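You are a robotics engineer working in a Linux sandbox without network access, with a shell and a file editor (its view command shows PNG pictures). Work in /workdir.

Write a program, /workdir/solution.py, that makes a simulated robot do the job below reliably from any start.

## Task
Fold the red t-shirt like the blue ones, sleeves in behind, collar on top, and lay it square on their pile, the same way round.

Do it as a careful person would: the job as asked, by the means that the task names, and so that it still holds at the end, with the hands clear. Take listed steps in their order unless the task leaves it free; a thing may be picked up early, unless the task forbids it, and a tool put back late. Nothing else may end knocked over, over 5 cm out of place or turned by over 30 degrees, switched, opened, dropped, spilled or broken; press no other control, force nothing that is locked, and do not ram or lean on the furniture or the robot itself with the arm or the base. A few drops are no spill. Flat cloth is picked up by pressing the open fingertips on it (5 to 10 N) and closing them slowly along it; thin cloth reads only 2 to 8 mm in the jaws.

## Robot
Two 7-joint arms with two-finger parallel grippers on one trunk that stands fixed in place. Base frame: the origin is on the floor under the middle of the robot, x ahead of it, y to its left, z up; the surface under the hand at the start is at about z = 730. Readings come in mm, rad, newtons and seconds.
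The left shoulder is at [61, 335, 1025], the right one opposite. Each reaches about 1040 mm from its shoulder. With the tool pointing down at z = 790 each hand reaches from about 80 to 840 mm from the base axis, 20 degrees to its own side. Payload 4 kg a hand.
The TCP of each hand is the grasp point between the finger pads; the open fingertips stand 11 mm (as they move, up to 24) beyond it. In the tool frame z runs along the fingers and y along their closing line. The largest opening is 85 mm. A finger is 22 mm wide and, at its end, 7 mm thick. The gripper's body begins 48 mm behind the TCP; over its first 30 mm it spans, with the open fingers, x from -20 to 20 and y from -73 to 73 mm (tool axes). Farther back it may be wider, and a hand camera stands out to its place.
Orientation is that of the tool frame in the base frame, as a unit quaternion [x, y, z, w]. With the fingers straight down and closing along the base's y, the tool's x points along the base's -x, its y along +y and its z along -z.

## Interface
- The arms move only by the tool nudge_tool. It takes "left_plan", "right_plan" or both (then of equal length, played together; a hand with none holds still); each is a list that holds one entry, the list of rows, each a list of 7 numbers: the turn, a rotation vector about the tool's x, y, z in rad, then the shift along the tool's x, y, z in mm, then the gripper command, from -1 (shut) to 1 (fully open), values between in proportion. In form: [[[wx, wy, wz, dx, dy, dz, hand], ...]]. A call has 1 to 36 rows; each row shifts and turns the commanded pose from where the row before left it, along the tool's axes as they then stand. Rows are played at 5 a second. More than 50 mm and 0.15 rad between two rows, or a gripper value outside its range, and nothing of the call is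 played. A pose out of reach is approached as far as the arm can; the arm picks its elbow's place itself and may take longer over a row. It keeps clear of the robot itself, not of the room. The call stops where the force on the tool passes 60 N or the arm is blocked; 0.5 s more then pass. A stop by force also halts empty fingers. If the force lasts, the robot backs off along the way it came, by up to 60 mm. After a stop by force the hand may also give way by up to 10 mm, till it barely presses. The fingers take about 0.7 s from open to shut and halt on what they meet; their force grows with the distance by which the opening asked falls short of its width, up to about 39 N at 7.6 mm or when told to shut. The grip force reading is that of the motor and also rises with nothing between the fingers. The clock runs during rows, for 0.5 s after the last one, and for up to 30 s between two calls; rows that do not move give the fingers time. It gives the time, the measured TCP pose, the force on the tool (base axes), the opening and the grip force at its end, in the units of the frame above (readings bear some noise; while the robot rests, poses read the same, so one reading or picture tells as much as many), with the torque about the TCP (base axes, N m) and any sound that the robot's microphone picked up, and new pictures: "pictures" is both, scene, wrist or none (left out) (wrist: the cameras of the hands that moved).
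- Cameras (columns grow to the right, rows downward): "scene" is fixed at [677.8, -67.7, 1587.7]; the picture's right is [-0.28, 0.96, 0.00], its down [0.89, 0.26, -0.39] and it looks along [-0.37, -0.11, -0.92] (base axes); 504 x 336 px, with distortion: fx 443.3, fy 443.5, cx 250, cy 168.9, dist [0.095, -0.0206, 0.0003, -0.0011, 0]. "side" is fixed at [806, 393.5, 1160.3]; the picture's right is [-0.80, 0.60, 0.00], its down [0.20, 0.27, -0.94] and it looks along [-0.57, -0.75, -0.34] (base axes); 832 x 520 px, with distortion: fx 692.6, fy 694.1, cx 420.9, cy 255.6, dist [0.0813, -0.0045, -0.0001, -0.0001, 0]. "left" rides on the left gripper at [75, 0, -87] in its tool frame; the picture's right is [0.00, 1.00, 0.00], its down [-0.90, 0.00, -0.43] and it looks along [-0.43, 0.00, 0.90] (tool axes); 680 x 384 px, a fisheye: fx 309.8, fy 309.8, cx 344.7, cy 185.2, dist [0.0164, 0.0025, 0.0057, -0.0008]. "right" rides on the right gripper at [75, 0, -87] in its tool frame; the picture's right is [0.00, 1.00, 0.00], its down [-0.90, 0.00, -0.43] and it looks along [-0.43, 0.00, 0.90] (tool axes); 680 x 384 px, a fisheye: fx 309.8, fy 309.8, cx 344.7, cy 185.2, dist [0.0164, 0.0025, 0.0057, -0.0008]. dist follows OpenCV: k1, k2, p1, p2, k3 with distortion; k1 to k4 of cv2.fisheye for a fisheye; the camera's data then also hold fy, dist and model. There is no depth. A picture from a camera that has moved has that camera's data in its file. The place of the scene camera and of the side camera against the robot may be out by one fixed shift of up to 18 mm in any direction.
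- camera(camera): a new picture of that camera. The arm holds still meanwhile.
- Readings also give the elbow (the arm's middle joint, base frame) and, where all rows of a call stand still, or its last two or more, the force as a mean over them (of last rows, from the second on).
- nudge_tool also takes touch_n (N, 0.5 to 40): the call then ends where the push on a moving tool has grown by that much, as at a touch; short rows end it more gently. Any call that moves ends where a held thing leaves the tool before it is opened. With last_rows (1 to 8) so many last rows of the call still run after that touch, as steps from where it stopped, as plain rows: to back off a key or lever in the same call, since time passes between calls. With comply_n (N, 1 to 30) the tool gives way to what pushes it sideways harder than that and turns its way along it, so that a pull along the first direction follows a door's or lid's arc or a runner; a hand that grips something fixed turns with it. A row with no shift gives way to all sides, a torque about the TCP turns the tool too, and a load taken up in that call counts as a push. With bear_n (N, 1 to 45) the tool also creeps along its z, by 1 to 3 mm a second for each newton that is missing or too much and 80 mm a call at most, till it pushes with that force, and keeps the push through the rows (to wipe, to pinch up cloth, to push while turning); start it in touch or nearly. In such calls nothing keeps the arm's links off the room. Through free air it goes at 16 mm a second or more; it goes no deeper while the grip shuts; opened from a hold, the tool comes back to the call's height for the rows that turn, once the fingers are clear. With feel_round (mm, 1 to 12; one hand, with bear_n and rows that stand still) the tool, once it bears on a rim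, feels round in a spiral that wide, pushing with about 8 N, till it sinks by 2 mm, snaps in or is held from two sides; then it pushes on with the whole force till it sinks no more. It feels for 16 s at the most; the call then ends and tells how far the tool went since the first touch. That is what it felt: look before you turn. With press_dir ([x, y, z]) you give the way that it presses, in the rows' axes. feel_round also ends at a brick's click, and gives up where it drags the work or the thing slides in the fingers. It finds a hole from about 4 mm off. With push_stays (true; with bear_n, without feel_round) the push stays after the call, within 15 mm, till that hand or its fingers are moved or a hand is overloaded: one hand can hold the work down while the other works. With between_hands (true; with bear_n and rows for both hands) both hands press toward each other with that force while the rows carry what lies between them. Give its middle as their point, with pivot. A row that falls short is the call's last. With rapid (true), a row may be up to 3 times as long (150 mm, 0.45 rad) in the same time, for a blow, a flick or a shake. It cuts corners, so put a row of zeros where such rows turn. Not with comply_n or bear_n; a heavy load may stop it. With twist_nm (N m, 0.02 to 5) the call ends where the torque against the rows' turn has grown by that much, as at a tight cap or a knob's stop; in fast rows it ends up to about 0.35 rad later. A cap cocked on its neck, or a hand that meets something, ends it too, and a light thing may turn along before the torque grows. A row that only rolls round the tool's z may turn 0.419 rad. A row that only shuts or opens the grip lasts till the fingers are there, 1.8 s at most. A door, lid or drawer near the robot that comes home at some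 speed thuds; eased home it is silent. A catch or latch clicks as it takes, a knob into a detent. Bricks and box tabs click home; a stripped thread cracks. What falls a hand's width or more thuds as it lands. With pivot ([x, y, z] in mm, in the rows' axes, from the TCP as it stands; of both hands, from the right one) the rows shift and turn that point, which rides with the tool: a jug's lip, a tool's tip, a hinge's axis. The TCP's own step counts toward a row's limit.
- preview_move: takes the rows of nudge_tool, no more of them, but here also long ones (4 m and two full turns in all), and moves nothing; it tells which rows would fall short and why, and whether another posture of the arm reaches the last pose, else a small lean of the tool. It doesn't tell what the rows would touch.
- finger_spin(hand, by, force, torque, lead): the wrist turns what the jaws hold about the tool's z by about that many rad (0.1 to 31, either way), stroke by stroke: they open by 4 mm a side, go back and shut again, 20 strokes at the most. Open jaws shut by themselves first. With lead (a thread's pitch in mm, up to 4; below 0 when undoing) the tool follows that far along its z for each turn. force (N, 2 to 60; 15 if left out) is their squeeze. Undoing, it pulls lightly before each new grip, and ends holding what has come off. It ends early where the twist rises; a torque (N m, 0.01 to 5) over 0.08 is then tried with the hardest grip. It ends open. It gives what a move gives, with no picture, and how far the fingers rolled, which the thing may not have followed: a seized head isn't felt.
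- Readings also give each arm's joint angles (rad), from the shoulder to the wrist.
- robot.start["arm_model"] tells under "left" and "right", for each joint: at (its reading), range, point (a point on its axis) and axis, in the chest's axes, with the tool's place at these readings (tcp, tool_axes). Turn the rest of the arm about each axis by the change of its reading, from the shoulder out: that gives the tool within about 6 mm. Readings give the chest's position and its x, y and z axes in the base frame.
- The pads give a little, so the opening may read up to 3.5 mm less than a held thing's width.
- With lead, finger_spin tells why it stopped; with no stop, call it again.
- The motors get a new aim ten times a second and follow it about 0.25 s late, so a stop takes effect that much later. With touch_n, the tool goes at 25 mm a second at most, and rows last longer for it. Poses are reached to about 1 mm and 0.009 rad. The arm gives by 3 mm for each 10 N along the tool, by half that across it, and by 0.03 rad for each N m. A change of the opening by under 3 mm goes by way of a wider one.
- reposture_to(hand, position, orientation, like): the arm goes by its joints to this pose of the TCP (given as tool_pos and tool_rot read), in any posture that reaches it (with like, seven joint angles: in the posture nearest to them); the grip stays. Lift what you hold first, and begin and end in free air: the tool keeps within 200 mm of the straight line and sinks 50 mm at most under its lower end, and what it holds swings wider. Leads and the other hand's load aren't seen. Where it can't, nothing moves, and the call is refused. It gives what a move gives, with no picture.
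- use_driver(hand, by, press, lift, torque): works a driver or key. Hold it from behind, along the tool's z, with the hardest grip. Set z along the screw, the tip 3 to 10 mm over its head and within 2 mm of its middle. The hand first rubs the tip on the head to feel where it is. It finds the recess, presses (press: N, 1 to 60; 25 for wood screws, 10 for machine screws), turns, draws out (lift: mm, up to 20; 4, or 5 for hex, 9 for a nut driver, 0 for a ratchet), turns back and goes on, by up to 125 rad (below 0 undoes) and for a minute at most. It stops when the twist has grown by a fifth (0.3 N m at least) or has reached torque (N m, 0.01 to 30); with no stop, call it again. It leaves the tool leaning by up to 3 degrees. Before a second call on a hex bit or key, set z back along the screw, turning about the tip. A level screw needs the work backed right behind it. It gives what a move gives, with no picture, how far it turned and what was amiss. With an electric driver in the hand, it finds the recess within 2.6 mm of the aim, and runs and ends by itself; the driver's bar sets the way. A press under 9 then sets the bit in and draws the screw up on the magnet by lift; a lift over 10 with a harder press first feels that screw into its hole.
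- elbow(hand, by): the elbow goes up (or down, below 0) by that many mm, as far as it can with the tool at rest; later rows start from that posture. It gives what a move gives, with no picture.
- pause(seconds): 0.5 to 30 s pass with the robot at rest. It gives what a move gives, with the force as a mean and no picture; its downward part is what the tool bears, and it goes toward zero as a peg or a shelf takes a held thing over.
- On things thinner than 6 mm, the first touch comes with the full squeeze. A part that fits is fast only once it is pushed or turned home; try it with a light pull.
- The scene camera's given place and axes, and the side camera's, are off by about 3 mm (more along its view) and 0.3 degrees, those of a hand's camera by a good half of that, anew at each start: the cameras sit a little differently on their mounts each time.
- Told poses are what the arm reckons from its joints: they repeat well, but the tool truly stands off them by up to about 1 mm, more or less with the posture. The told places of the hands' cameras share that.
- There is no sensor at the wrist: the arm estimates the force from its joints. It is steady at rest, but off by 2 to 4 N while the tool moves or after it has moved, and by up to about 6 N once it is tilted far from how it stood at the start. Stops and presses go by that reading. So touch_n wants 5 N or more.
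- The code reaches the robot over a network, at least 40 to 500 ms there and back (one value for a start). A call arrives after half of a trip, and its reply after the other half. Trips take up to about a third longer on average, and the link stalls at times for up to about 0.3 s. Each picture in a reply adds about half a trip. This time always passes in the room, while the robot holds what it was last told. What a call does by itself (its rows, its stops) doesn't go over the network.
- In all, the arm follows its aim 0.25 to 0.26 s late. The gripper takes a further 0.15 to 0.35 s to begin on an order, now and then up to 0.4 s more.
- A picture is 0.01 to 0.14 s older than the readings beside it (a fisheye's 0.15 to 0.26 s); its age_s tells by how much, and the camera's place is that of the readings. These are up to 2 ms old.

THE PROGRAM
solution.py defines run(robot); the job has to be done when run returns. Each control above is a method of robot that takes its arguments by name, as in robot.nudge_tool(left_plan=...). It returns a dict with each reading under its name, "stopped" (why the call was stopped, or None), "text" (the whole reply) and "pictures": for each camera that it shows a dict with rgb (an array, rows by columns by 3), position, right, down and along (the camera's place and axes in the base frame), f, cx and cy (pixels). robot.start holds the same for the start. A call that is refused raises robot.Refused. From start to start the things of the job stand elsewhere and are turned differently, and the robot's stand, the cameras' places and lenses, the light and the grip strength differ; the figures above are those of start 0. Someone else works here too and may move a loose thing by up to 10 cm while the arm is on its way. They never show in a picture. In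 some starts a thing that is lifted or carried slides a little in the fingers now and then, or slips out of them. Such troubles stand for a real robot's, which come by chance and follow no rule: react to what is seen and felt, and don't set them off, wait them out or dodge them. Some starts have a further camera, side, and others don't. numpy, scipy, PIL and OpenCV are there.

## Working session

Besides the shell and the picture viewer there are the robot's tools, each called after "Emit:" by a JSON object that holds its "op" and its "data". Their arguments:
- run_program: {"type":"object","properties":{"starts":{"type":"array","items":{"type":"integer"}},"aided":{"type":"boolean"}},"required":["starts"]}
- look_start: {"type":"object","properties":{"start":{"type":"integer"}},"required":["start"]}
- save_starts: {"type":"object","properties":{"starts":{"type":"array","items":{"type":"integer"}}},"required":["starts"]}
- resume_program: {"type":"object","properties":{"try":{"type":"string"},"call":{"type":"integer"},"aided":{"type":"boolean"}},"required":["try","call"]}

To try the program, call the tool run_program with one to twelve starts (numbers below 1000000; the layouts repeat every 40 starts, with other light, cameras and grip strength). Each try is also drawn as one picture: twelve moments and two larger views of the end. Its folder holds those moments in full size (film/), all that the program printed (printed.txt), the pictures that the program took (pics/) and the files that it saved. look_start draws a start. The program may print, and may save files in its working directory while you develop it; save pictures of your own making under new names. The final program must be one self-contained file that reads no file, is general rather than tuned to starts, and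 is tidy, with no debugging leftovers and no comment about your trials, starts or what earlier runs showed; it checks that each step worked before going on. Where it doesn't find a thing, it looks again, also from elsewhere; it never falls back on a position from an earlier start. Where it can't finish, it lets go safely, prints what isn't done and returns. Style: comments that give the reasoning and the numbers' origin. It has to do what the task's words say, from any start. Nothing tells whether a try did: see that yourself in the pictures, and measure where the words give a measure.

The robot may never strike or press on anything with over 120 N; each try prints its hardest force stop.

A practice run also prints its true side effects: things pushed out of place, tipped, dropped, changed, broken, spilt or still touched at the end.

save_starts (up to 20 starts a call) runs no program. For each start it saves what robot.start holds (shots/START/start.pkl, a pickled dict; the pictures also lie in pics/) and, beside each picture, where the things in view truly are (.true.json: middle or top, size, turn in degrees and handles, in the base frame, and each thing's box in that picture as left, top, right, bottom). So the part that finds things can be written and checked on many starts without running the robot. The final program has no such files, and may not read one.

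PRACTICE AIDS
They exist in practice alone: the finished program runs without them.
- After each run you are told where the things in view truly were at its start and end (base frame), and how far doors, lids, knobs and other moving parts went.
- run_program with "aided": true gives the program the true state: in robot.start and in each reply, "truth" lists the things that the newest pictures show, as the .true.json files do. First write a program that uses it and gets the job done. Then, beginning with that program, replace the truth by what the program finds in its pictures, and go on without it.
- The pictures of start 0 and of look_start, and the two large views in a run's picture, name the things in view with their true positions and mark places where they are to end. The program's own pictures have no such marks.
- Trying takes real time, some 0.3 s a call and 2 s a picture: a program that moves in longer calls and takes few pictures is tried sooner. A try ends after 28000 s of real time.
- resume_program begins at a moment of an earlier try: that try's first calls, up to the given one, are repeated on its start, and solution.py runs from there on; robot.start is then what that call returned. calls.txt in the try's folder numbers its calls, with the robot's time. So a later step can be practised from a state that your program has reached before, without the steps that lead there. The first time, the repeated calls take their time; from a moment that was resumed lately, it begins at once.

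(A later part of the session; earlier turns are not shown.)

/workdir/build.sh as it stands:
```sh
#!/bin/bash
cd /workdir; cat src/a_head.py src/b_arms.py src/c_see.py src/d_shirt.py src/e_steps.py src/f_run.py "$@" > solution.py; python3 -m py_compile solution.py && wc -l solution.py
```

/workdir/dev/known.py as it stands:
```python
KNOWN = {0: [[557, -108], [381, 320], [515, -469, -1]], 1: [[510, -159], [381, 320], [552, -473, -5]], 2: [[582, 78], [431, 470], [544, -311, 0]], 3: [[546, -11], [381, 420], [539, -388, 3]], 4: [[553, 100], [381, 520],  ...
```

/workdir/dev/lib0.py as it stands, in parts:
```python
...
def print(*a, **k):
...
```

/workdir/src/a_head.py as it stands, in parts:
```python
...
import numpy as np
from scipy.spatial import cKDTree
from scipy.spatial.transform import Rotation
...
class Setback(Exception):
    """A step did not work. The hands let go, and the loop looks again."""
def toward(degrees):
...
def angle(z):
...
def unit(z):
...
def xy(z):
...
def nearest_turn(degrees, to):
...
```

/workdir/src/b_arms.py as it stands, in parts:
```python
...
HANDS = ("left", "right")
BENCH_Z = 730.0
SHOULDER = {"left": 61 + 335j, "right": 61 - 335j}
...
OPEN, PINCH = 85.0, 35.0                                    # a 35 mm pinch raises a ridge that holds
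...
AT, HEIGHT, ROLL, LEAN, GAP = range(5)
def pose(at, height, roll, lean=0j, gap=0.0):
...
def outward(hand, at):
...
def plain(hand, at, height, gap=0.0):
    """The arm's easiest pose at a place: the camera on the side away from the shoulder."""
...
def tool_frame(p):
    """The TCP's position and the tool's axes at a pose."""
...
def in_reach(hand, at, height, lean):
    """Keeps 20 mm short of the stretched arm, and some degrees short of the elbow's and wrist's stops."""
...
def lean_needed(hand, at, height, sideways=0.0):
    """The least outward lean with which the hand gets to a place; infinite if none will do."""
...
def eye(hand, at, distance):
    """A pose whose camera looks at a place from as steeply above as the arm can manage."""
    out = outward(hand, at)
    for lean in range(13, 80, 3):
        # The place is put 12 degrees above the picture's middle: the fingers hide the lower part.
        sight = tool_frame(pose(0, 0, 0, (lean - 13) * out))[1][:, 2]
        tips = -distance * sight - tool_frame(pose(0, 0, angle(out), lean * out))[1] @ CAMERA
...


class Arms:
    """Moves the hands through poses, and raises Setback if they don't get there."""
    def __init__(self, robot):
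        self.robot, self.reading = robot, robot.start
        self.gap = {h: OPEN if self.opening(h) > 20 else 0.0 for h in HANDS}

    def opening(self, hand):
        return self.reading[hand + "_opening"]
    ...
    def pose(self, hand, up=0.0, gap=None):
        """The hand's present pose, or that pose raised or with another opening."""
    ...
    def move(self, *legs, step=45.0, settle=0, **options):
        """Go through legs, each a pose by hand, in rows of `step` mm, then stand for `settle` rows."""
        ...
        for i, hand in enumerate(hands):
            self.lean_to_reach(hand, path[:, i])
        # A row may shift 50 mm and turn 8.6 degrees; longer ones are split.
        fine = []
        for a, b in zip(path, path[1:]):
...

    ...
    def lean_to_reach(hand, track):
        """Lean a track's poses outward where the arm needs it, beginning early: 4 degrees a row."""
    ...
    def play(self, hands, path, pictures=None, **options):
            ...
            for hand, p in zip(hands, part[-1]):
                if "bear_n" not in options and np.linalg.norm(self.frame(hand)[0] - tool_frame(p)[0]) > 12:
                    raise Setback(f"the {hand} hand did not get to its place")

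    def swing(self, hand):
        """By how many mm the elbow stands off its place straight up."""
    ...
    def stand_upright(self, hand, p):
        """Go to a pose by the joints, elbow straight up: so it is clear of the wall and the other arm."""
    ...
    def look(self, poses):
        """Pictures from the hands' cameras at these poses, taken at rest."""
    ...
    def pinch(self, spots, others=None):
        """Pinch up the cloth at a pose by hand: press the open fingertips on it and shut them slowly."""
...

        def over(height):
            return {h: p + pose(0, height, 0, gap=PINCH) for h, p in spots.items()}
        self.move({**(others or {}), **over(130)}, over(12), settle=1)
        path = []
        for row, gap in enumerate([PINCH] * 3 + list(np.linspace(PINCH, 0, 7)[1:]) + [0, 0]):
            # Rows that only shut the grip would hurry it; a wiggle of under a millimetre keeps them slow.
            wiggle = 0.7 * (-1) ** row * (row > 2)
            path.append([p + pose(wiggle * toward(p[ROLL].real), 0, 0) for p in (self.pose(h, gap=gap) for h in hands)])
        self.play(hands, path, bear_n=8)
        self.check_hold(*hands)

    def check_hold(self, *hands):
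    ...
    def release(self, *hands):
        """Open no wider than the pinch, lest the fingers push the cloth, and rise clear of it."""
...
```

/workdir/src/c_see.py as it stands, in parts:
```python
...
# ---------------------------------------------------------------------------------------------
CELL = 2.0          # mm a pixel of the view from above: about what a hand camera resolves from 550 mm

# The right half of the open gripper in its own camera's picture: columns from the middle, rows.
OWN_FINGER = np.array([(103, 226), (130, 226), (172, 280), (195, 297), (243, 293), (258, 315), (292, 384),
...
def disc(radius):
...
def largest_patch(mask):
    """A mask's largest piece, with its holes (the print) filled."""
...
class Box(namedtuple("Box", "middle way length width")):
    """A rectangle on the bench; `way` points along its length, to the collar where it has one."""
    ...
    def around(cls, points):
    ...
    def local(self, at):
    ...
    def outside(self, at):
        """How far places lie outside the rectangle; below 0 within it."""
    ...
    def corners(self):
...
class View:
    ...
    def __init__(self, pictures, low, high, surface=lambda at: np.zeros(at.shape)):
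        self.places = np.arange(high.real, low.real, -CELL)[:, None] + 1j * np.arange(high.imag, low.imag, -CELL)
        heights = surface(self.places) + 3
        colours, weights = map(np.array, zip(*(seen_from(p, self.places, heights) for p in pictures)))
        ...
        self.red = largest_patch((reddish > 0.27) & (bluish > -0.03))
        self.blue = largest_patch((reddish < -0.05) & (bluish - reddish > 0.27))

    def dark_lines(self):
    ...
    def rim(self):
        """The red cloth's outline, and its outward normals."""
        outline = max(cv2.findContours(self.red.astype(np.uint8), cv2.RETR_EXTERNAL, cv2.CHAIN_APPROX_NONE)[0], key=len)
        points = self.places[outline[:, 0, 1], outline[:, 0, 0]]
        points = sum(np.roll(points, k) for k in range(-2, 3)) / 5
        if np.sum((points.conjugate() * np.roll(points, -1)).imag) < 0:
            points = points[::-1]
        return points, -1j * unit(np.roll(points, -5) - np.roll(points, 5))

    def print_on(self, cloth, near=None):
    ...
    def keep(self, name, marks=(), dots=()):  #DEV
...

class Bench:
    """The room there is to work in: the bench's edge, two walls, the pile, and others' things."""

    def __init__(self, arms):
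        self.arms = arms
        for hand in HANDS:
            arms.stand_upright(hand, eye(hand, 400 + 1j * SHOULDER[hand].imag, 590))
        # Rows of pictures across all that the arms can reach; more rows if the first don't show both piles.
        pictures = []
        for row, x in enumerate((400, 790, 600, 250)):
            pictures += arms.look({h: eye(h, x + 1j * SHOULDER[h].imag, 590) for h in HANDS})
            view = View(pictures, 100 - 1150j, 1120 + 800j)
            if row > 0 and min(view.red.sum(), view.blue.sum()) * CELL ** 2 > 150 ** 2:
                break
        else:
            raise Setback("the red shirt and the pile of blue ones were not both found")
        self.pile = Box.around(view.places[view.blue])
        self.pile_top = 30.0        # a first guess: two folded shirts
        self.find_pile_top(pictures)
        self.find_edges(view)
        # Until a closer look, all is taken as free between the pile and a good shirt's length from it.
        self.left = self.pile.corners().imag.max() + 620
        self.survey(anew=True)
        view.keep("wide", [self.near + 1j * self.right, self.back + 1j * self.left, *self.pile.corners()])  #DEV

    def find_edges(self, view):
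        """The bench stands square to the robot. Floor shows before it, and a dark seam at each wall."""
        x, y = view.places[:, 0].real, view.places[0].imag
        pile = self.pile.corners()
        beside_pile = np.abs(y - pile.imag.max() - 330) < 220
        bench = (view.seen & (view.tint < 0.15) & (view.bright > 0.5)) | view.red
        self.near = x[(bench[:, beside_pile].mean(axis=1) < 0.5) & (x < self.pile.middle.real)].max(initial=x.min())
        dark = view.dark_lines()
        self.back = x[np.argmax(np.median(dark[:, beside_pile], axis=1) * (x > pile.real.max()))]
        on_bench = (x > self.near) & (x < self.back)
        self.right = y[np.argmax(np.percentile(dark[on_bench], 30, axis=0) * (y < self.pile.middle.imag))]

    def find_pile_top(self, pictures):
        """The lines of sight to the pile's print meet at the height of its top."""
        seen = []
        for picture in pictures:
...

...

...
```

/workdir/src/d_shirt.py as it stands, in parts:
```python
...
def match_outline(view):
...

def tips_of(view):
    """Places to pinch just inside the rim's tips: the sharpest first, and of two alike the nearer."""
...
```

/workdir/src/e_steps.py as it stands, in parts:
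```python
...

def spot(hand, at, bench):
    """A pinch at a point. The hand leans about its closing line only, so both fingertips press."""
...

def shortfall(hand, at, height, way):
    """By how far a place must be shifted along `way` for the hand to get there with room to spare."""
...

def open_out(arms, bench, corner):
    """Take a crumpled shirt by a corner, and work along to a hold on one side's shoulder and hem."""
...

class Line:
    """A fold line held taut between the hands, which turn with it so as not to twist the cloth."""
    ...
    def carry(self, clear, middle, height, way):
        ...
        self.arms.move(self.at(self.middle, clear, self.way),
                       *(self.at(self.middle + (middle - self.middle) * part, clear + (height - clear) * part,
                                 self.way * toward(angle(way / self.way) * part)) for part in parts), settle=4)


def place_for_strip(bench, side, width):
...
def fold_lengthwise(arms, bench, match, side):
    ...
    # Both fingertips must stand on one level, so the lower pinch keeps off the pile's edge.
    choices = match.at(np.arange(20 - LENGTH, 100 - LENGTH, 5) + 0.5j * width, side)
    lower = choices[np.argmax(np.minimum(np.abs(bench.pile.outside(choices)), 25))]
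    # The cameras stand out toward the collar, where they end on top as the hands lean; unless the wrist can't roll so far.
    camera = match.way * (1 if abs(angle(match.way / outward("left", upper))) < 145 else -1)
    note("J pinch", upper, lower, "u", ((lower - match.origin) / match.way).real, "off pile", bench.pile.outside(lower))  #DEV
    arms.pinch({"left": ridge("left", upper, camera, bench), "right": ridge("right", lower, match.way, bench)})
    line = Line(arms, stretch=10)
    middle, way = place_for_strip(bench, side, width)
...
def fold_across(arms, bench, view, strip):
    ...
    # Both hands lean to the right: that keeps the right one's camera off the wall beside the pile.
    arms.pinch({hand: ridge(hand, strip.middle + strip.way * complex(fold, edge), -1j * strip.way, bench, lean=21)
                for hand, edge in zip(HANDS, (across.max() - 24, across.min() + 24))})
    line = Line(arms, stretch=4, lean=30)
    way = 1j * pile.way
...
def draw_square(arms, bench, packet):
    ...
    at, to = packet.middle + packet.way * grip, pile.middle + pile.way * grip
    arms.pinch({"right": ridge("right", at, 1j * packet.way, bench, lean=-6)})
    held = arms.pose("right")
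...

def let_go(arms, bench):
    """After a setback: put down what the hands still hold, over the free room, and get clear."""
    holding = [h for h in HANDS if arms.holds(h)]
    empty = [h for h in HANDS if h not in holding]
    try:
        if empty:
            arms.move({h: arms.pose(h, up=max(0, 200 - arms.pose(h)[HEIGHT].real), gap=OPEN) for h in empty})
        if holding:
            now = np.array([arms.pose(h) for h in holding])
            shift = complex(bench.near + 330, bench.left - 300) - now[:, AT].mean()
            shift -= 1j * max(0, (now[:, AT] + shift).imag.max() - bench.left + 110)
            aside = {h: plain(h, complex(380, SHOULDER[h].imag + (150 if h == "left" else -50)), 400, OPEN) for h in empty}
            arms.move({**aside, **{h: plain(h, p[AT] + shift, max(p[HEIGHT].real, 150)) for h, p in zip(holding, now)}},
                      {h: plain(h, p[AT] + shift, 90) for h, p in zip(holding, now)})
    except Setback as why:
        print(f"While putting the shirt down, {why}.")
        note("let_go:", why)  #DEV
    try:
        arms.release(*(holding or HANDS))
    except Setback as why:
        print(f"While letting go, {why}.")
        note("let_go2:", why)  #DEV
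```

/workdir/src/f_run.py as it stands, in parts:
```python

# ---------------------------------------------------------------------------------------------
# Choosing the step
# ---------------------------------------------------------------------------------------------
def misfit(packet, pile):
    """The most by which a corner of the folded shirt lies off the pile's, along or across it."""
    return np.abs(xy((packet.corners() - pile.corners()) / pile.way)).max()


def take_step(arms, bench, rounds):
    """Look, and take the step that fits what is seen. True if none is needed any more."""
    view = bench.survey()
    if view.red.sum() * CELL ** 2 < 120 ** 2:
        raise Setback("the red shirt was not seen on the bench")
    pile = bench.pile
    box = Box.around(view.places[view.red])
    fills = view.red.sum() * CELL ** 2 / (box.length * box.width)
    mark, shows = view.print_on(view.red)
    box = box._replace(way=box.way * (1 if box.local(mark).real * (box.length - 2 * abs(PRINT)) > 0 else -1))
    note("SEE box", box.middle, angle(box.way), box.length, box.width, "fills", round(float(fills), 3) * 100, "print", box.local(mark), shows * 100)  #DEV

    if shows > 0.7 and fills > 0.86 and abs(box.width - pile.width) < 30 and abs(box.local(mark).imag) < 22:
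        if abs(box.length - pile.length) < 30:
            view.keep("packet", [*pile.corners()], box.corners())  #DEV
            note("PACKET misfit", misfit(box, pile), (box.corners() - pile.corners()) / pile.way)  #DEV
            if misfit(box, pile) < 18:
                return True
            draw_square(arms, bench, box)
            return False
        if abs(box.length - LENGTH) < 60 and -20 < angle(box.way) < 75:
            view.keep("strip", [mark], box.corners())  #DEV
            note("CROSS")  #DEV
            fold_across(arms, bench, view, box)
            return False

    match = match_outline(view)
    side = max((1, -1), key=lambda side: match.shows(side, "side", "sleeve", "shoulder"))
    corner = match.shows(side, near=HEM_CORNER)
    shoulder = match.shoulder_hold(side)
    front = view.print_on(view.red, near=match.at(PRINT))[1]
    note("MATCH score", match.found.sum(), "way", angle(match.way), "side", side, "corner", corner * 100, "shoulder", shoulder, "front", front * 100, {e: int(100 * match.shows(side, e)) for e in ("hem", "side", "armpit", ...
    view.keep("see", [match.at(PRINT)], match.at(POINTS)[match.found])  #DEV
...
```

```bash
cd /workdir && python3 - <<'E'
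import re
def sub(path, old, new):
    s=open(path).read(); assert s.count(old)==1,(path,old,s.count(old)); open(path,'w').write(s.replace(old,new))
b='src/b_arms.py'
sub(b,'''    for lean in range(13, 80, 3):
        # The place is put 12 degrees above the picture's middle: the fingers hide the lower part.
        sight = tool_frame(pose(0, 0, 0, (lean - 13) * out))[1][:, 2]''','''    for lean in range(19, 86, 3):
        # The camera looks 25 degrees back. The place is put 6 above the picture's middle: the fingers hide its foot.
        sight = tool_frame(pose(0, 0, 0, (lean - 19) * out))[1][:, 2]''')
sub(b,'''        self.gap = {h: OPEN if self.opening(h) > 20 else 0.0 for h in HANDS}
''','''        self.gap = {h: OPEN if self.opening(h) > 20 else 0.0 for h in HANDS}
        self.floor = lambda p: 0.0      # the least height that is safe at a pose
''')
sub(b,'''            self.lean_to_reach(hand, path[:, i])
''','''            self.lean_to_reach(hand, path[:, i])
            path[1:, i, HEIGHT] = [max(p[HEIGHT].real, self.floor(p)) for p in path[1:, i]]
''')
sub(b,'tool_frame(p)[0]) > 12:','tool_frame(p)[0]) > 25:')
sub(b,'''        def over(height):
            return {h: p + pose(0, height, 0, gap=PINCH) for h, p in spots.items()}
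        self.move({**(others or {}), **over(130)}, over(12), settle=1)
        path = []
        for row, gap in enumerate([PINCH] * 3 + list(np.linspace(PINCH, 0, 7)[1:]) + [0, 0]):
            # Rows that only shut the grip would hurry it; a wiggle of under a millimetre keeps them slow.
            wiggle = 0.7 * (-1) ** row * (row > 2)
''','''        def over(height):
            return {h: p + pose(0, height, 0, gap=PINCH) for h, p in spots.items()}
        self.move({**(others or {}), **over(150)}, over(15), settle=1)
        # Under bear_n the hands sink by themselves, 3 mm a row or more, till they press.
        sinking = round(max(self.pose(h)[HEIGHT].real for h in hands) / 3)
        path = []
        for row, gap in enumerate([PINCH] * sinking + list(np.linspace(PINCH, 0, 7)[1:]) + [0, 0]):
            # Rows that only shut the grip would hurry it; a wiggle of under a millimetre keeps them slow.
            wiggle = 0.7 * (-1) ** row * (row >= sinking)
''')
c='src/c_see.py'
sub(c,'''        self.blue = largest_patch((reddish < -0.05) & (bluish - reddish > 0.27))
''','''        self.any_blue = (reddish < -0.05) & (bluish - reddish > 0.27)
        self.blue = largest_patch(self.any_blue)
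''')
sub(c,'''        """The red cloth's outline, and its outward normals."""
        outline = max(cv2.findContours(self.red.astype(np.uint8), cv2.RETR_EXTERNAL, cv2.CHAIN_APPROX_NONE)[0], key=len)
        points = self.places[outline[:, 0, 1], outline[:, 0, 0]]
        points = sum(np.roll(points, k) for k in range(-2, 3)) / 5
        if np.sum((points.conjugate() * np.roll(points, -1)).imag) < 0:
            points = points[::-1]
        return points, -1j * unit(np.roll(points, -5) - np.roll(points, 5))
''','''        """The red cloth's outline, where it is not merely the end of the pictures, and its outward normals."""
        outlines = cv2.findContours(self.red.astype(np.uint8), cv2.RETR_EXTERNAL, cv2.CHAIN_APPROX_NONE)[0]
        if not outlines:
            raise Setback("the red shirt was not seen")
        cells = tuple(max(outlines, key=len)[:, 0, ::-1].T)
        points = sum(np.roll(self.places[cells], k) for k in range(-2, 3)) / 5
        sense = np.sign(np.sum((points.conjugate() * np.roll(points, -1)).imag))
        normals = -1j * sense * unit(np.roll(points, -5) - np.roll(points, 5))
        true = cv2.erode(self.seen.astype(np.uint8), disc(6))[cells] > 0
        return points[true], normals[true]
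''')
s=open(c).read()
i=s.index('class Bench:')
s=s[:i]+'''class Bench:
    """The room there is to work in: the bench's edge, two walls, the pile, and others' things."""

    def __init__(self, arms):
        self.arms = arms
        for hand in HANDS:
            arms.stand_upright(hand, eye(hand, 400 + 1j * SHOULDER[hand].imag, 590))
        # Rows of pictures across all that the arms can reach; more rows if the first don't show both piles.
        pictures = []
        for row, x in enumerate((350, 740, 550, 220)):
            pictures += arms.look({h: eye(h, x + 1j * SHOULDER[h].imag, 590) for h in HANDS})
            view = View(pictures, 100 - 1150j, 1120 + 800j)
            if row > 0 and min(view.red.sum(), view.blue.sum()) * CELL ** 2 > 150 ** 2:
                break
        else:
            raise Setback("the red shirt and the pile of blue ones were not both found")
        self.pile = Box.around(view.places[view.blue])
        self.pile_top = None
        self.things = np.zeros(0, complex)
        self.find_edges(view)
        # Until a closer look, all is taken as free between the pile and a shirt's length from it.
        self.left = self.pile.corners().imag.max() + LENGTH
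        view.keep("wide", [self.near + 1j * self.right, self.back + 1j * self.left, *self.pile.corners()])  #DEV

    def find_edges(self, view):
        """The bench stands square to the robot. Floor shows before it, and a dark seam at each wall."""
        x, y = view.places[:, 0].real, view.places[0].imag
        pile = self.pile.corners()
        beside_pile = np.abs(y - pile.imag.max() - 330) < 220
        bench = (view.seen & (view.tint < 0.15) & (view.bright > 0.5)) | view.red
        self.near = x[(bench[:, beside_pile].mean(axis=1) < 0.5) & (x < self.pile.middle.real)].max(initial=x.min())
        dark = view.dark_lines()
        self.back = x[np.argmax(np.median(dark[:, beside_pile], axis=1) * (x > pile.real.max()))]
        on_bench = (x > self.near) & (x < self.back)
        self.right = y[np.argmax(np.percentile(dark[on_bench], 30, axis=0) * (y < self.pile.middle.imag))]

    def surface(self, at):
        """The height of what lies under the red shirt at these places."""
        return np.where(self.pile.outside(at) < 0, self.pile_top, 0.0)

    def floor(self, p):
        """Keeps the fingers off the pile. At its height they span 90 by 22 mm, and more if they lean."""
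        across = 1j * toward(p[ROLL].real)
        fingers = p[AT] + np.array([26 * across, -26 * across, -0.6 * p[LEAN]])
        return self.pile_top + 15 if self.pile.outside(fingers).min() < 20 else 0.0

    def view(self, pictures):
        return View(pictures, complex(self.near - 60, self.right), complex(self.back, self.left + 160), self.surface)

    def pile_view(self, pictures, height):
        """The pile and what lies round it, all taken to be at one height."""
        return View(pictures, self.pile.middle - 340 - 340j, self.pile.middle + 340 + 340j, lambda at: np.full(at.shape, height))

    def survey(self):
        """Views of the whole place of work and of the pile's top; notes where the pile and others' things are."""
        pictures = []
        # From over the pile's middle line its sides are hidden, so they aren't taken for its top.
        for x, ahead in ((170, -130), (500, 180)):
            eyes = {"left": eye("left", complex(self.near + x, self.pile.middle.imag + 500), 520),
                    "right": eye("right", self.pile.middle + ahead, 520)}
            pictures += self.arms.look(eyes)
            for hand in HANDS:
                if self.arms.swing(hand) > 50:
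                    self.arms.stand_upright(hand, eyes[hand])
        if self.pile_top is None:
            self.measure_pile(pictures[1::2])
        self.follow_pile(self.pile_view(pictures[1::2], self.pile_top))
        view = self.view(pictures)
        self.find_things(view)
        return view, self.pile_view(pictures[1::2], self.pile_top + 8)

    def measure_pile(self, pictures):
        """The lines of sight to the pile's print meet at the height of its top."""
        sights = []
        for picture in pictures:
            view = self.pile_view([picture], 0.0)
            at, shows = view.print_on(view.blue)
            if shows < 0.4:
                raise Setback("the print on the pile was not seen")
            x, y, z = picture["position"]
            sights.append((at, (complex(x, y) - at) / (z - BENCH_Z - CLOTH)))
        apart, closing = np.subtract(*sights)
        self.pile_top = -(apart / closing).real
        view = self.pile_view(pictures, self.pile_top)
        box = Box.around(view.places[view.blue])
        # The print lies below the middle of a folded shirt, away from the collar.
        self.pile = box._replace(way=-box.way * np.sign(box.local(view.print_on(view.blue)[0]).real))
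        self.arms.floor = self.floor
        note("pile measured", self.pile.middle, angle(self.pile.way), box.length, box.width, "top", self.pile_top)  #DEV

    def follow_pile(self, view):
        """The pile may be half covered: shift it by the least that leaves no blue outside it and no bench inside."""
        cloth = cv2.dilate((view.red | view.blue | view.any_blue).astype(np.uint8), disc(6)) > 0
        blue = view.places[cv2.erode(view.any_blue.astype(np.uint8), disc(4)) > 0][::3]
        bare = view.places[view.seen & ~cloth][::3]

        def shifted(change):
            return self.pile._replace(middle=self.pile.middle + complex(*change[:2]), way=self.pile.way * toward(change[2] / 3))

        def misfit(change):
            box = shifted(change)
            return np.clip(box.outside(blue), 0, 120).sum() - np.clip(box.outside(bare), -120, 0).sum() + 5 * np.linalg.norm(change)
        self.pile = shifted(minimize(misfit, np.zeros(3), method="Nelder-Mead",
                                     options={"initial_simplex": 10 * np.eye(4, 3, -1), "xatol": 0.5, "fatol": 5}).x)
        note("pile", self.pile.middle, angle(self.pile.way))  #DEV

    def find_things(self, view):
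        """Whatever is tinted or dark on the bench, and is no shirt, must not be brushed."""
        at = view.places
        shirts = cv2.dilate(view.red.astype(np.uint8), disc(50)) > 0
        things = ((view.tint > 0.17) | (view.dark_lines() > 0.25)) & ~shirts & (at.imag > self.pile.corners().imag.max() + 60)
        things &= (at.real > self.near + 20) & (at.real < self.back - 40)
        things = cv2.morphologyEx(things.astype(np.uint8), cv2.MORPH_OPEN, disc(2)) > 0
        # What the red shirt's margin now hides is kept from the look before.
        earlier = self.things
        if shirts.any() and earlier.size:
            earlier = earlier[cKDTree(xy(at[shirts][::7])).query(xy(earlier))[0] < 8]
        self.things = np.append(at[things], earlier)
        self.left = self.things.imag.min(initial=self.pile.corners().imag.max() + 700)
        note("bench near", self.near, "back", self.back, "right", self.right, "left", self.left)  #DEV
'''
s=s.replace('heights = surface(self.places) + 3','heights = surface(self.places) + CLOTH')
s=s.replace('''resolves from 550 mm
''','''resolves from 550 mm
CLOTH = 3.0         # the height of a shirt lying flat
''')
open(c,'w').write(s)
sub('src/a_head.py','from scipy.spatial import cKDTree','from scipy.optimize import minimize\nfrom scipy.spatial import cKDTree')
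d='src/d_shirt.py'
s=open(d).read()
i=s.index('def tips_of')
s=s[:i]+'''class Tip(namedtuple("Tip", "at inward")):
    """A tip of the cloth's rim, and the way into the cloth from there."""

    @classmethod
    def of(cls, view, at):
        return cls(at, unit(view.places[view.red & (np.abs(view.places - at) < 30)].mean() - at))

    def within(self, depth):
        return self.at + depth * self.inward


def tips_of(view):
    """The rim's tips: the sharpest first, and of two alike the nearer."""
    rim, _ = view.rim()
    # A square corner covers a quarter of a circle round its tip, a straight edge a half.
    cover = cKDTree(xy(view.places[view.red])).query_ball_point(xy(rim), 40, return_length=True) * CELL ** 2 / (np.pi * 40 ** 2)
    tips = []
    for point in rim[np.argsort(cover + 0.0003 * rim.real)]:
        if all(abs(point - other) > 70 for other in tips):
            tips.append(point)
    return [Tip.of(view, tip) for tip in tips[:12]]
'''
open(d,'w').write(s)

e='src/e_steps.py'
s=open(e).read()
i=s.index('def spot('); j=s.index('def shortfall')
s=s[:i]+'''def spot(hand, at, bench, way=None):
    """A pinch at a point, closing across `way` if the hand can stand upright there.

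    Else it leans outward about its closing line, so that both fingertips press. By the back wall
    it must: a lean of 28 degrees draws the camera back over the fingertips.
    """
    out = outward(hand, at)
    lean = max(lean_needed(hand, at, 0), 28 if at.real > bench.back - 150 else 0)
    if lean > 50:
        raise Setback(f"the {hand} hand cannot get down to the cloth")
    turn = (angle(way / out) + 90) % 180 - 90 if way and lean == 0 else 0
    return pose(at, 0, angle(out) + turn, lean * out)


def ridge(hand, at, way, lean=0):
    """A pinch that raises a ridge along `way`, the camera standing out that way too.

    The hand leans along the ridge by as near to `lean` as reach allows. A lean across it
    lifts one fingertip off the cloth, so that counts five times as much, and stays small.
    """
    along, across = np.meshgrid(np.arange(-24, 43, 3), np.arange(-14, 15))
    leans = (along + 1j * across) * way
    cost = np.where(in_reach(hand, at, 0, leans), np.abs(along - lean) + 5 * np.abs(across), np.inf)
    if np.isinf(cost.min()):
        raise Setback(f"the {hand} hand cannot get down to the cloth")
    return pose(at, 0, nearest_turn(angle(way), angle(outward(hand, at))), leans.flat[np.argmin(cost)])


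'''+s[j:]
i=s.index('def open_out('); j=s.index('class Line:')
s=s[:i]+'''def trailing_tip(arms, bench, view):
    """The end of the cloth that trails to the left; it is looked at again if the picture may cut it off."""
    for _ in range(3):
        if not view.red.any():
            break
        cloth = view.places[view.red]
        tip = cloth[np.argmax(cloth.imag)]
        if view.seen[np.abs(view.places - tip) < 25].all():
            view.keep("tail", [tip])  #DEV
            return Tip.of(view, tip)
        view = bench.view(arms.look({"left": eye("left", tip, 470)}))
    raise Setback("the shirt's trailing end was not seen")


def open_out(arms, bench, corner):
    """Take a crumpled shirt by a corner, and work along to a hold on one side's shoulder and hem."""
    # Hung from a hem corner the shirt is 790 mm long, and its lowest point is the opposite sleeve.
    # Drawn over the bench, that point trails last, where the other hand can pinch it.
    hang = complex(bench.near + 320, bench.left - 150)
    hang -= 1j * shortfall("right", hang, 825, -1j)
    arms.pinch({"right": corner}, others={"left": plain("left", hang - 60 + 340j, 370, OPEN)})
    arms.move({"right": arms.pose("right", up=150)}, {"right": plain("right", hang, 815)}, settle=3)
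    pictures = arms.look({"right": plain("right", hang - 600j, 340), "left": eye("left", hang - 130j, 470)})
    arms.check_hold("right")
    tail = trailing_tip(arms, bench, bench.view(pictures[1:]))
    arms.pinch({"left": spot("left", tail.within(22), bench)})

    # Held by the two, the shirt hangs doubled, and its deeper half (550 mm with the sag) ends in the
    # other sleeve. The hands keep their distance: that much the cloth between them is known to allow.
    span = span_of(arms)
    x, y = max(bench.near + 50, 330), bench.left - 70
    arms.move({"left": arms.pose("left", up=120)}, abreast(x, y, span, 610), settle=3)
    arms.move(abreast(x + 20, y, span, 540), abreast(x + 410, y, span, 170),
              {"left": tucked("left", complex(x + 480, y - 60), 35)}, step=LAYING)
    arms.check_hold(*HANDS)
    arms.release("left")
    view = bench.view(arms.look({"left": eye("left", complex(x + 250, y - span / 2), 530)}))
    match = match_outline(view)
    held = arms.pose("right")[AT]
    side = min((1, -1), key=lambda side: abs(match.at(HEM_CORNER, side) - held))
    shoulder = match.shoulder_hold(side)
    note("diagonal: span", span, "score", match.found.sum(), "way", angle(match.way), "side", side, "corner off", abs(match.at(HEM_CORNER, side) - held), "shoulder", shoulder)  #DEV
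    view.keep("diag", [match.at(shoulder, side)] if shoulder else [], match.at(POINTS)[match.found])  #DEV
    if match.found.sum() > 45 and shoulder and abs(match.at(HEM_CORNER, side) - held) < 260:
        arms.pinch({"left": spot("left", match.at(shoulder, side), bench)})
        lay_side(arms, bench, abs(shoulder - HEM_CORNER) - 32)
    else:
        arms.move({"right": tucked("right", held + 110, 35)}, step=LAYING)
        arms.release("right")


def turn_over(arms, bench, shoulder, corner, span):
    """Take up a side by its shoulder and hem corner, and lay the shirt out anew."""
    arms.pinch({"left": spot("left", shoulder, bench), "right": spot("right", corner, bench)})
    lay_side(arms, bench, span)


def lay_side(arms, bench, span):
    """Lay the shirt, held by one side, from the back toward the robot: its other side comes out flat."""
    # The collar hangs 95 mm beyond the left hand. It may pass the things on the left behind, where they stand farther off.
    y = bench.left - 65
    x = bench.back - 100
    x -= shortfall("left", complex(x, y), 630, -1)
    arms.move({h: arms.pose(h, up=130) for h in HANDS}, abreast(x, y, span, 630), settle=3)
    arms.check_hold(*HANDS)
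    # The sleeve hangs 560 mm deep. Only the far half must be flat: over the last stretch the
    # left hand draws away from those things, and the rest sinks in folds.
    arms.move(abreast(x - 15, y, span, 565), abreast(x - 350, y, span, 240),
              abreast(x - 480, y - 120, span - 120, 30), step=LAYING)
    arms.check_hold(*HANDS)
    arms.release(*HANDS)


'''+s[j:]
open(e,'w').write(s)
sub(e,'''height - clear) * part,
                                 self.way * toward(angle(way / self.way) * part)) for part in parts), settle=4)
''','''height - clear) * part,
                                 self.way * toward(angle(way / self.way) * part)) for part in parts), settle=4)
        self.arms.check_hold(*HANDS)
''')
sub(e,'''    choices = match.at(np.arange(20 - LENGTH, 100 - LENGTH, 5) + 0.5j * width, side)
    lower = choices[np.argmax(np.minimum(np.abs(bench.pile.outside(choices)), 25))]
''','''    choices = match.at(np.arange(20 - LENGTH, 75 - LENGTH, 5) + 0.5j * width, side)
    levels = bench.pile.outside(choices[:, None] + 21j * match.way * np.array([1, -1]))
    lower = choices[np.argmax(np.minimum(np.maximum(levels.min(axis=1), -levels.max(axis=1)), 22))]
''')
sub(e,'ridge("left", upper, camera, bench), "right": ridge("right", lower, match.way, bench)','ridge("left", upper, camera), "right": ridge("right", lower, match.way)')
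sub(e,'line = Line(arms, stretch=10)','line = Line(arms, stretch=2)')
sub(e,'-1j * strip.way, bench, lean=21)','-1j * strip.way, lean=21)')
sub(e,'line = Line(arms, stretch=4, lean=30)','line = Line(arms, stretch=2, lean=30)')
sub(e,'1j * packet.way, bench, lean=-6)','1j * packet.way, lean=-6)')
s=open(e).read()
i=s.index('def let_go(')
s=s[:i]+'''def let_go(arms, bench):
    """After a setback: put down what the hands still hold, over the free room, and get clear."""
    holding = [h for h in HANDS if arms.holds(h)]
    empty = [h for h in HANDS if h not in holding]
    try:
        if empty:
            arms.move({h: arms.pose(h, up=max(0, 200 - arms.pose(h)[HEIGHT].real), gap=OPEN) for h in empty})
        if holding:
            # Two hands draw a fifth nearer each other, in case the cloth between them is overstretched.
            now = np.array([arms.pose(h) for h in holding])
            places = complex(bench.near + 330, bench.left - 340) + 0.8 * (now[:, AT] - now[:, AT].mean())
            aside = {h: plain(h, complex(380, SHOULDER[h].imag + (150 if h == "left" else -50)), 400, OPEN) for h in empty}
            arms.move({**aside, **{h: plain(h, at, max(now[:, HEIGHT].real.mean(), 150)) for h, at in zip(holding, places)}},
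                      {h: plain(h, at, 90) for h, at in zip(holding, places)})
    except Setback as why:
        print(f"While putting the shirt down, {why}.")
        note("let_go:", why)  #DEV
    try:
        if holding:
            arms.release(*holding)
    except Setback as why:
        print(f"While letting go, {why}.")
        note("let_go2:", why)  #DEV
'''
open(e,'w').write(s)
open('src/f_run.py','w').write('''

# ---------------------------------------------------------------------------------------------
# Choosing the step
# ---------------------------------------------------------------------------------------------
def folded(view, pile, length):
    """The box round the red shirt if it lies neatly folded to about this length, print up; else None."""
    if view.red.sum() * CELL ** 2 < 120 ** 2:
        return None
    box = Box.around(view.places[view.red])
    fills = view.red.sum() * CELL ** 2 / (box.length * box.width)
    mark, shows = view.print_on(view.red)
    box = box._replace(way=box.way * (1 if box.local(mark).real * (box.length - 2 * abs(PRINT)) > 0 else -1))
    note("SEE box", box.middle, angle(box.way), box.length, box.width, "fills", round(float(fills), 3) * 100, "print", box.local(mark), shows * 100)  #DEV
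    square = fills > 0.86 and abs(box.width - pile.width) < 30 and abs(box.length / length - 1) < 0.09
    return box if square and shows > 0.7 and abs(box.local(mark).imag) < 22 else None


def misfit(packet, pile):
    """The most by which a corner of the folded shirt lies off the pile's, along or across it."""
    return np.abs(xy((packet.corners() - pile.corners()) / pile.way)).max()


def fitting_steps(bench, turn):
    """Look, and give the steps that fit what is seen, the best first, each with its arguments; None when done."""
    view, top = bench.survey()
    packet = folded(top, bench.pile, bench.pile.length)
    if packet:
        top.keep("packet", [*bench.pile.corners()], packet.corners())  #DEV
        note("PACKET misfit", misfit(packet, bench.pile), (packet.corners() - bench.pile.corners()) / bench.pile.way)  #DEV
        if misfit(packet, bench.pile) < 18:
            yield None
        yield draw_square, packet
    strip = folded(view, bench.pile, LENGTH)
    if strip and -20 < angle(strip.way) < 75:
        view.keep("strip", [], strip.corners())  #DEV
        yield fold_across, view, strip

    match, tips = match_outline(view), tips_of(view)
    side = max((1, -1), key=lambda side: match.shows(side, "side", "sleeve", "shoulder"))
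    corner = match.shows(side, near=HEM_CORNER)
    shoulder = match.shoulder_hold(side)
    front = view.print_on(view.red, near=match.at(PRINT))[1]
    note("MATCH score", match.found.sum(), "way", angle(match.way), "side", side, "corner", corner * 100, "shoulder", shoulder, "front", front * 100, {e: int(100 * match.shows(side, e)) for e in ("hem", "side", "armpit", "cuff", "sleeve", "shoulder", "neck")})  #DEV
    view.keep("see", [match.at(PRINT), tips[0].at], match.at(POINTS)[match.found])  #DEV
    flat = match.found.sum() > 70
    if flat and shoulder and 15 < angle(match.way) < 150:
        if front > 0.2 and corner > 0.6 and match.shows(side, "side") > 0.7 and match.shows(side, "shoulder") > 0.5:
            yield fold_lengthwise, match, side
        # Where the hem corner doesn't lie flat, it is most likely the sharpest tip thereabouts.
        holds = [match.at(HEM_CORNER + 18 - 18j, side)] if corner > 0.6 else []
        holds += [tip.within(20) for tip in tips if abs(tip.at - match.at(HEM_CORNER, side)) < 130]
        if holds:
            yield turn_over, match.at(shoulder, side), holds[0], abs(shoulder - HEM_CORNER) - 28
    # A true hem corner is the best to begin with. Mere tips are taken in turn, lest a bad one be tried for ever.
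    depth = 12 + 5 * (int(abs(tips[0].at.imag)) % 2)  #DEV
    note("depth", depth)  #DEV
    starts = [(match.at(HEM_CORNER + 17 - 17j, s), None) for s in (side, -side) if flat and match.shows(s, near=HEM_CORNER) > 0.6]
    starts += [(tip.within(depth), tip.inward) for tip in tips[turn % 3:]]
    for at, way in starts:
        if lean_needed("right", at, 0) < 45 and at.real > bench.near + 20 and abs(bench.pile.outside(at)) > 30:
            yield open_out, spot("right", at, bench, way)
    raise Setback("no corner of the shirt is within reach")


def run(robot):
    arms = Arms(robot)
    try:
        bench = Bench(arms)
    except Setback as why:
        print(f"The shirt is not folded: {why}.")
        return
    taken = []
    for _ in range(STEPS):
        if arms.reading["time"] > DEV_T0[0] + DEV_T and not (taken and taken[-1] in (fold_across, draw_square)): break  #DEV
        try:
            for choice in fitting_steps(bench, taken.count(open_out) // 2):
                if choice is None:
                    print("The red shirt lies folded on the pile.")
                    note("DONE")  #DEV
                    return
                # A step that has led nowhere four times running gives way to the next best.
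                step, *arguments = choice
                if step is open_out or taken[-4:].count(step) < 4:
                    break
            taken.append(step)
            note("STEP", step.__name__)  #DEV
            step(arms, bench, *arguments)
        except Setback as why:
            print(f"Trying again, since {why}.")
            note("SETBACK", why)  #DEV
            let_go(arms, bench)
    print("The red shirt does not lie folded on the pile: it did not come right in the steps allowed.")
STEPS = 12  #DEV
DEV_T0, DEV_T = [0], 240  #DEV
''')
E
cat build.sh; cat tmp/dry.py; cat tmp/see.py
```

```text
#!/bin/bash
cd /workdir; cat src/a_head.py src/b_arms.py src/c_see.py src/d_shirt.py src/e_steps.py src/f_run.py "$@" > solution.py; python3 -m py_compile solution.py && wc -l solution.py
import os,sys,pickle,numpy as np,cv2
os.chdir('/workdir/tmp')
exec(open('/workdir/dev/known.py').read())
exec(open('/workdir/solution.py').read())
note=lambda *a:0
Arms.info=lambda s,t:0
View.keep=lambda *a,**k:0
def seg(a,b,n=7): return a+(b-a)*np.linspace(0,1,n)[:,None]
class Mock:
    class Refused(Exception): pass
    def __init__(s,i,B):
        s.start=pickle.load(open(f'/workdir/shots/{i}/start.pkl','rb')); s.r=dict(s.start); s.B=B; s.reset()
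    def reset(s): s.m=dict(arm=999,wall=999,key=999,table=999,far=0,near=999,t=0,roll=0,lean=0,front=999)
    def body(s,h,p,R):
        tip=p+22*R[:,2]; sh=np.append(xy(SHOULDER[h]),1025)
        lean=np.degrees(np.arccos(np.clip(-R[2,2],-1,1)))*unit(complex(*R[:2,2]))
        e,w,f=arm_shape(h,complex(*tip[:2]),tip[2]-730,np.asarray(lean))
        s.m['far']=max(s.m['far'],np.linalg.norm(w)); s.m['front']=min(s.m['front'],(complex(*w[:2])/outward(h,complex(*tip[:2]))).real); s.m['lean']=max(s.m['lean'],abs(lean))
        pts=np.vstack([seg(sh,sh+e),seg(sh+e,sh+w),seg(sh+w,p-100*R[:,2]),[p+R@[75,0,-87],p+R@[0,55,-65],p+R@[0,-55,-65],tip]])
        rad=np.r_[[60]*7,[50]*7,[45]*7,25,20,20,5]
        return pts,rad,sh+e
    def check(s,P):
        b={h:s.body(h,*P[h]) for h in HANDS}
        d=np.linalg.norm(b['left'][0][:,None]-b['right'][0],axis=-1)-b['left'][1][:,None]-b['right'][1]
        s.m['arm']=min(s.m['arm'],d.min())
        for pts,rad,_ in b.values():
            s.m['wall']=min(s.m['wall'],(pts[:,1]-rad-s.B.right).min(),(s.B.back-pts[:,0]-rad).min())
            s.m['table']=min(s.m['table'],(pts[:-1,2]-rad[:-1]-730-s.B.surface(pts[:-1,0]+1j*pts[:-1,1])).min())
            k=np.array([s.B.near+135,s.B.left+8,790]); s.m['key']=min(s.m['key'],(np.linalg.norm(pts-k,axis=1)-rad-30).min())
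        return b
    def reposture_to(s,hand,position,orientation,like):
        s.r=dict(s.r); s.r[hand+'_tool_pos']=position; s.r[hand+'_tool_rot']=orientation; return s.r
    def nudge_tool(s,**k):
        r=dict(s.r); P={h:(np.array(r[h+'_tool_pos']),Rotation.from_quat(r[h+'_tool_rot']).as_matrix()) for h in HANDS}
        hs=[h for h in HANDS if h+'_plan' in k]; n=len(k[hs[0]+'_plan'][0]); assert 1<=n<=36
        for i in range(n):
            for h in hs:
                w=k[h+'_plan'][0][i]; p,R=P[h]
                assert np.linalg.norm(w[:3])<=.15 and np.linalg.norm(w[3:6])<=50 and abs(w[6])<=1,w
                if np.linalg.norm(w[:3])>0.1489: s.m['roll']+=1
                P[h]=(p+R@w[3:6],R@Rotation.from_rotvec(w[:3]).as_matrix()); r[h+'_opening']=max(4,(w[6]+1)*42.5)
            b=s.check(P)
        for h in HANDS:
            r[h+'_tool_pos']=(P[h][0]-[0,0,12*('bear_n' in k and h in hs)]).tolist(); r[h+'_tool_rot']=Rotation.from_matrix(P[h][1]).as_quat().tolist(); r[h+'_elbow']=b[h][2].tolist()
        s.m['t']+=n*.2+.6+2*('bear_n' in k); r['pictures']={h:None for h in HANDS}; s.r=r; return r
def fake(B,poly):
    v=View.__new__(View); lo,hi=complex(B.near-60,B.right),complex(B.back,B.left+160)
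    v.places=np.arange(hi.real,lo.real,-CELL)[:,None]+1j*np.arange(hi.imag,lo.imag,-CELL)
    m=np.zeros(v.places.shape,'u1'); cv2.fillPoly(m,[np.int32([[(hi.imag-z.imag)/2,(hi.real-z.real)/2] for z in poly])],1); v.red=m>0
    return v
SH=np.array([p for _,p in OUTLINE]); SH=np.r_[SH,SH.conj()[::-1]]
def layout(i):
    K=KNOWN[i]; B=Bench.__new__(Bench); B.near=K[1][0]-135.; B.back=B.near+700; B.left=K[1][1]-8.; B.right=K[1][1]-1005.
    B.pile=Box(complex(*K[2][:2]),toward(K[2][2]),360.,277.); B.pile_top=31.
    k=complex(*K[1]); B.things=np.array([k-8j,k-65+35j,k+150+35j,k+200+50j,k+350+70j,k+450+70j])
    B.find_pile=lambda *a:0; B.find_things=lambda *a:0
    return B
def go(i):
    B=layout(i); R=Mock(i,B); A=Arms(R); B.arms=A; out=[]
    for h in HANDS: A.stand_upright(h,eye(h,790+1j*SHOULDER[h].imag,590))
    def stage(name,f):
        R.reset()
        try: f(); e=''
        except Setback as w:
            e=str(w); let_go(A,B)
        m=R.m; bad=e or m['arm']<25 or m['wall']<20 or m['key']<40 or m['table']<15 or m['far']>722 or m['front']<40 or m['roll']
        out.append(m['t'])
        if bad or '-v' in sys.argv: print(i,KNOWN[i][1],name,e,{k:round(float(v)) for k,v in m.items() if k!='near'})
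    def survey():
        B.view=lambda p:None; B.survey()
    stage('survey',survey)
    views=[]
    def view(p):
        r=A.pose('right')[AT]
        if not views: v=fake(B,[r+500j,r+300j+80,r,r+300j-80])
        else:
            way=toward(90+50-90-0)*1j; way=toward(140); o=r+100-way*(HEM_CORNER); v=fake(B,o+way*SH)
        views.append(v); return v
    B.view=view
    stage('open',lambda:open_out(A,B,complex(*KNOWN[i][0])-40-120j))
    stage('survey',survey)
    M=Match(complex(B.back-100-565+200,B.left-110+66),1j,np.ones(len(POINTS),bool))
    stage('turn',lambda:turn_over(A,B,M,-1,M.shoulder_hold(-1)))
    stage('survey',survey)
    stage('J',lambda:fold_lengthwise(A,B,M,-1))
    stage('survey',survey)
    mid,way=place_for_strip(B,-1,280); S=Box(mid,way,675.,280.)
    if '-s' in sys.argv: print(i,KNOWN[i][1],np.round(mid-complex(B.near,B.left)),round(angle(way)))
    stage('cross',lambda:fold_across(A,B,fake(B,S.corners()[[0,1,3,2]]),S))
    stage('survey',survey)
    stage('draw',lambda:draw_square(A,B,B.pile._replace(middle=B.pile.middle+60j)))
    return out
if __name__=='__main__':
    ids=[int(a) for a in sys.argv[1:] if a[0]!='-'] or range(40)
    for i in ids: t=go(i)
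    print(np.round(t))
exec(open('/workdir/tmp/v.py').read())
import json,os
os.chdir('/workdir/tmp')
src=''.join(open(f'/workdir/src/{n}.py').read() for n in ('a_head','b_arms','c_see','d_shirt')).replace('_log = open("log.txt", "w")','import sys; _log=sys.stdout')
exec(src)
def img(v,marks=(),dots=()):
    im = np.clip(v.colour[..., ::-1] * 220, 0, 255).astype(np.uint8).copy(); hi = v.places[0, 0]
    px = lambda z: (int((hi.imag - z.imag) / CELL), int((hi.real - z.real) / CELL))
    for z in dots: cv2.circle(im, px(z), 1, (0, 255, 255), -1)
    for i,z in enumerate(marks): cv2.circle(im, px(z), 5, (0, 255, 0) if i==0 else (255,255,0), 2 if i==0 else 1)
    return im
```

```bash
cd /workdir && python3 - <<'E'
def sub(path, old, new):
    s=open(path).read(); assert s.count(old)==1,(path,old,s.count(old)); open(path,'w').write(s.replace(old,new))
sub('src/f_run.py','''    arms = Arms(robot)
''','''    arms = Arms(robot)
    DEV_T0[0] = arms.reading["time"]  #DEV
''')
d='tmp/dry.py'
sub(d,"v.red=m>0\n","v.red=m>0; v.seen=np.ones_like(v.red)\n")
sub(d,"B.find_pile=lambda *a:0;","B.follow_pile=lambda *a:0; B.pile_view=lambda *a:0;")
sub(d,"B.arms=A; out=[]","B.arms=A; A.floor=B.floor; out=[]")
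sub(d,"eye(h,790+1j","eye(h,740+1j")
sub(d,"open_out(A,B,complex(*KNOWN[i][0])-40-120j)","open_out(A,B,spot('right',complex(*KNOWN[i][0])-40-120j,B,toward(i*37)))")
sub(d,"M=Match(complex(B.back-100-565+200,B.left-110+66)","M=Match(complex(B.near+272,B.left-65+95)")
sub(d,"turn_over(A,B,M,-1,M.shoulder_hold(-1))","turn_over(A,B,M.at(M.shoulder_hold(-1),-1),M.at(HEM_CORNER+18-18j,-1),557)")
E
./build.sh && python3 tmp/dry.py 2>&1 | cut -c1-220 | tail -40
```

```text
1002 solution.py
[ 6. 62.  5. 20.  5. 23.  6. 21.  6. 15.]
```

```bash
cd /workdir && ls runs/013_start0/pics | head -30 | tr '\n' ' '; cat > tmp/s3.py <<'E'
exec(open('/workdir/tmp/see.py').read())
exec(open('/workdir/src/e_steps.py').read()); exec(open('/workdir/src/f_run.py').read())
import time
View.keep=lambda *a,**k:0
for s in (0,10,20,26,19,34):
    d=f'013_start{s}'; R=[load(f) for f in pics(d,'right')]; L=[load(f) for f in pics(d,'left')]
    K=KNOWN[s]; B=Bench.__new__(Bench); B.near=K[1][0]-135.; B.back=B.near+700; B.left=K[1][1]-8.; B.right=K[1][1]-1005.
    class A: pass
    B.arms=A; B.things=np.zeros(0,complex)
    B.pile=Box(complex(*K[2][:2])+10,toward(K[2][2]),380.,300.)
    print(s,K[2]); B.measure_pile(R[3:5]); t=time.time(); B.follow_pile(B.pile_view(R[3:5],B.pile_top))
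    B.pile=B.pile._replace(middle=B.pile.middle+40+30j,way=B.pile.way*toward(5)); B.follow_pile(B.pile_view(R[3:5],B.pile_top)); print(time.time()-t)
    B.survey=lambda:(B.view([R[3],R[4],L[3],L[4]]),B.pile_view(R[3:5],40.))
    c=next(fitting_steps(B,0)); print(c[0].__name__,np.round(c[1]))
E
python3 tmp/s3.py 2>&1 | cut -c1-160 | grep -v -E "^SEE|^MATCH"
```

```text
000_left.json 000_left.png 000_right.json 000_right.png 000_scene.json 000_scene.png 000_side.json 000_side.png 005_left.json 005_left.png 005_right.json 005_right.png 006_left.json 006_left.png 006_right.json 006_right.png 007_left.json 007_left.png 007_right.json 007_right.png 009_left.json 009_left.png 009_right.json 009_right.png 010_left.json 010_left.png 010_right.json 010_right.png 012_left.json 012_left.png 0 [515, -469, -1]
Traceback (most recent call last):
  File "/workdir/tmp/s3.py", line 11, in <module>
    print(s,K[2]); B.measure_pile(R[3:5]); t=time.time(); B.follow_pile(B.pile_view(R[3:5],B.pile_top))
                   ~~~~~~~~~~~~~~^^^^^^^^
  File "<string>", line 490, in measure_pile
Setback: the print on the pile was not seen
```

```bash
cd /workdir && python3 - <<'E'
def sub(path, old, new):
    s=open(path).read(); assert s.count(old)==1,(path,old,s.count(old)); open(path,'w').write(s.replace(old,new))
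c='src/c_see.py'
sub(c,'''        sights = []
        for picture in pictures:
            view = self.pile_view([picture], 0.0)''','''        sights, guess = [], 30.0
        for picture in pictures:
            view = self.pile_view([picture], guess)''')
sub(c,'(z - BENCH_Z - CLOTH)))','(z - BENCH_Z - CLOTH - guess)))')
sub(c,'self.pile_top = -(apart / closing).real','self.pile_top = guess - (apart / closing).real')
sub(c,'''            at, shows = view.print_on(view.blue)
            if shows < 0.4:''','''            at, shows = view.print_on(view.blue)
            note("print", at, shows * 100)  #DEV
            if shows < 0.4:''')
E
./build.sh; python3 tmp/s3.py 2>&1 | cut -c1-160 | grep -v -E "^SEE|^MATCH"
```

```text
1003 solution.py
0 [515, -469, -1]
print (462.5-469.5j) 100.0
print 0j 0.0
Traceback (most recent call last):
  File "/workdir/tmp/s3.py", line 11, in <module>
    print(s,K[2]); B.measure_pile(R[3:5]); t=time.time(); B.follow_pile(B.pile_view(R[3:5],B.pile_top))
                   ~~~~~~~~~~~~~~^^^^^^^^
  File "<string>", line 491, in measure_pile
Setback: the print on the pile was not seen
```

```bash
cd /workdir && cat > tmp/s1.py <<'E'
from v import *
d='013_start0'
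show([raw(d,i,'right') for i in (1,2,3,4)],2)
E
cd tmp; python3 s1.py
```

```text
(no output)
```

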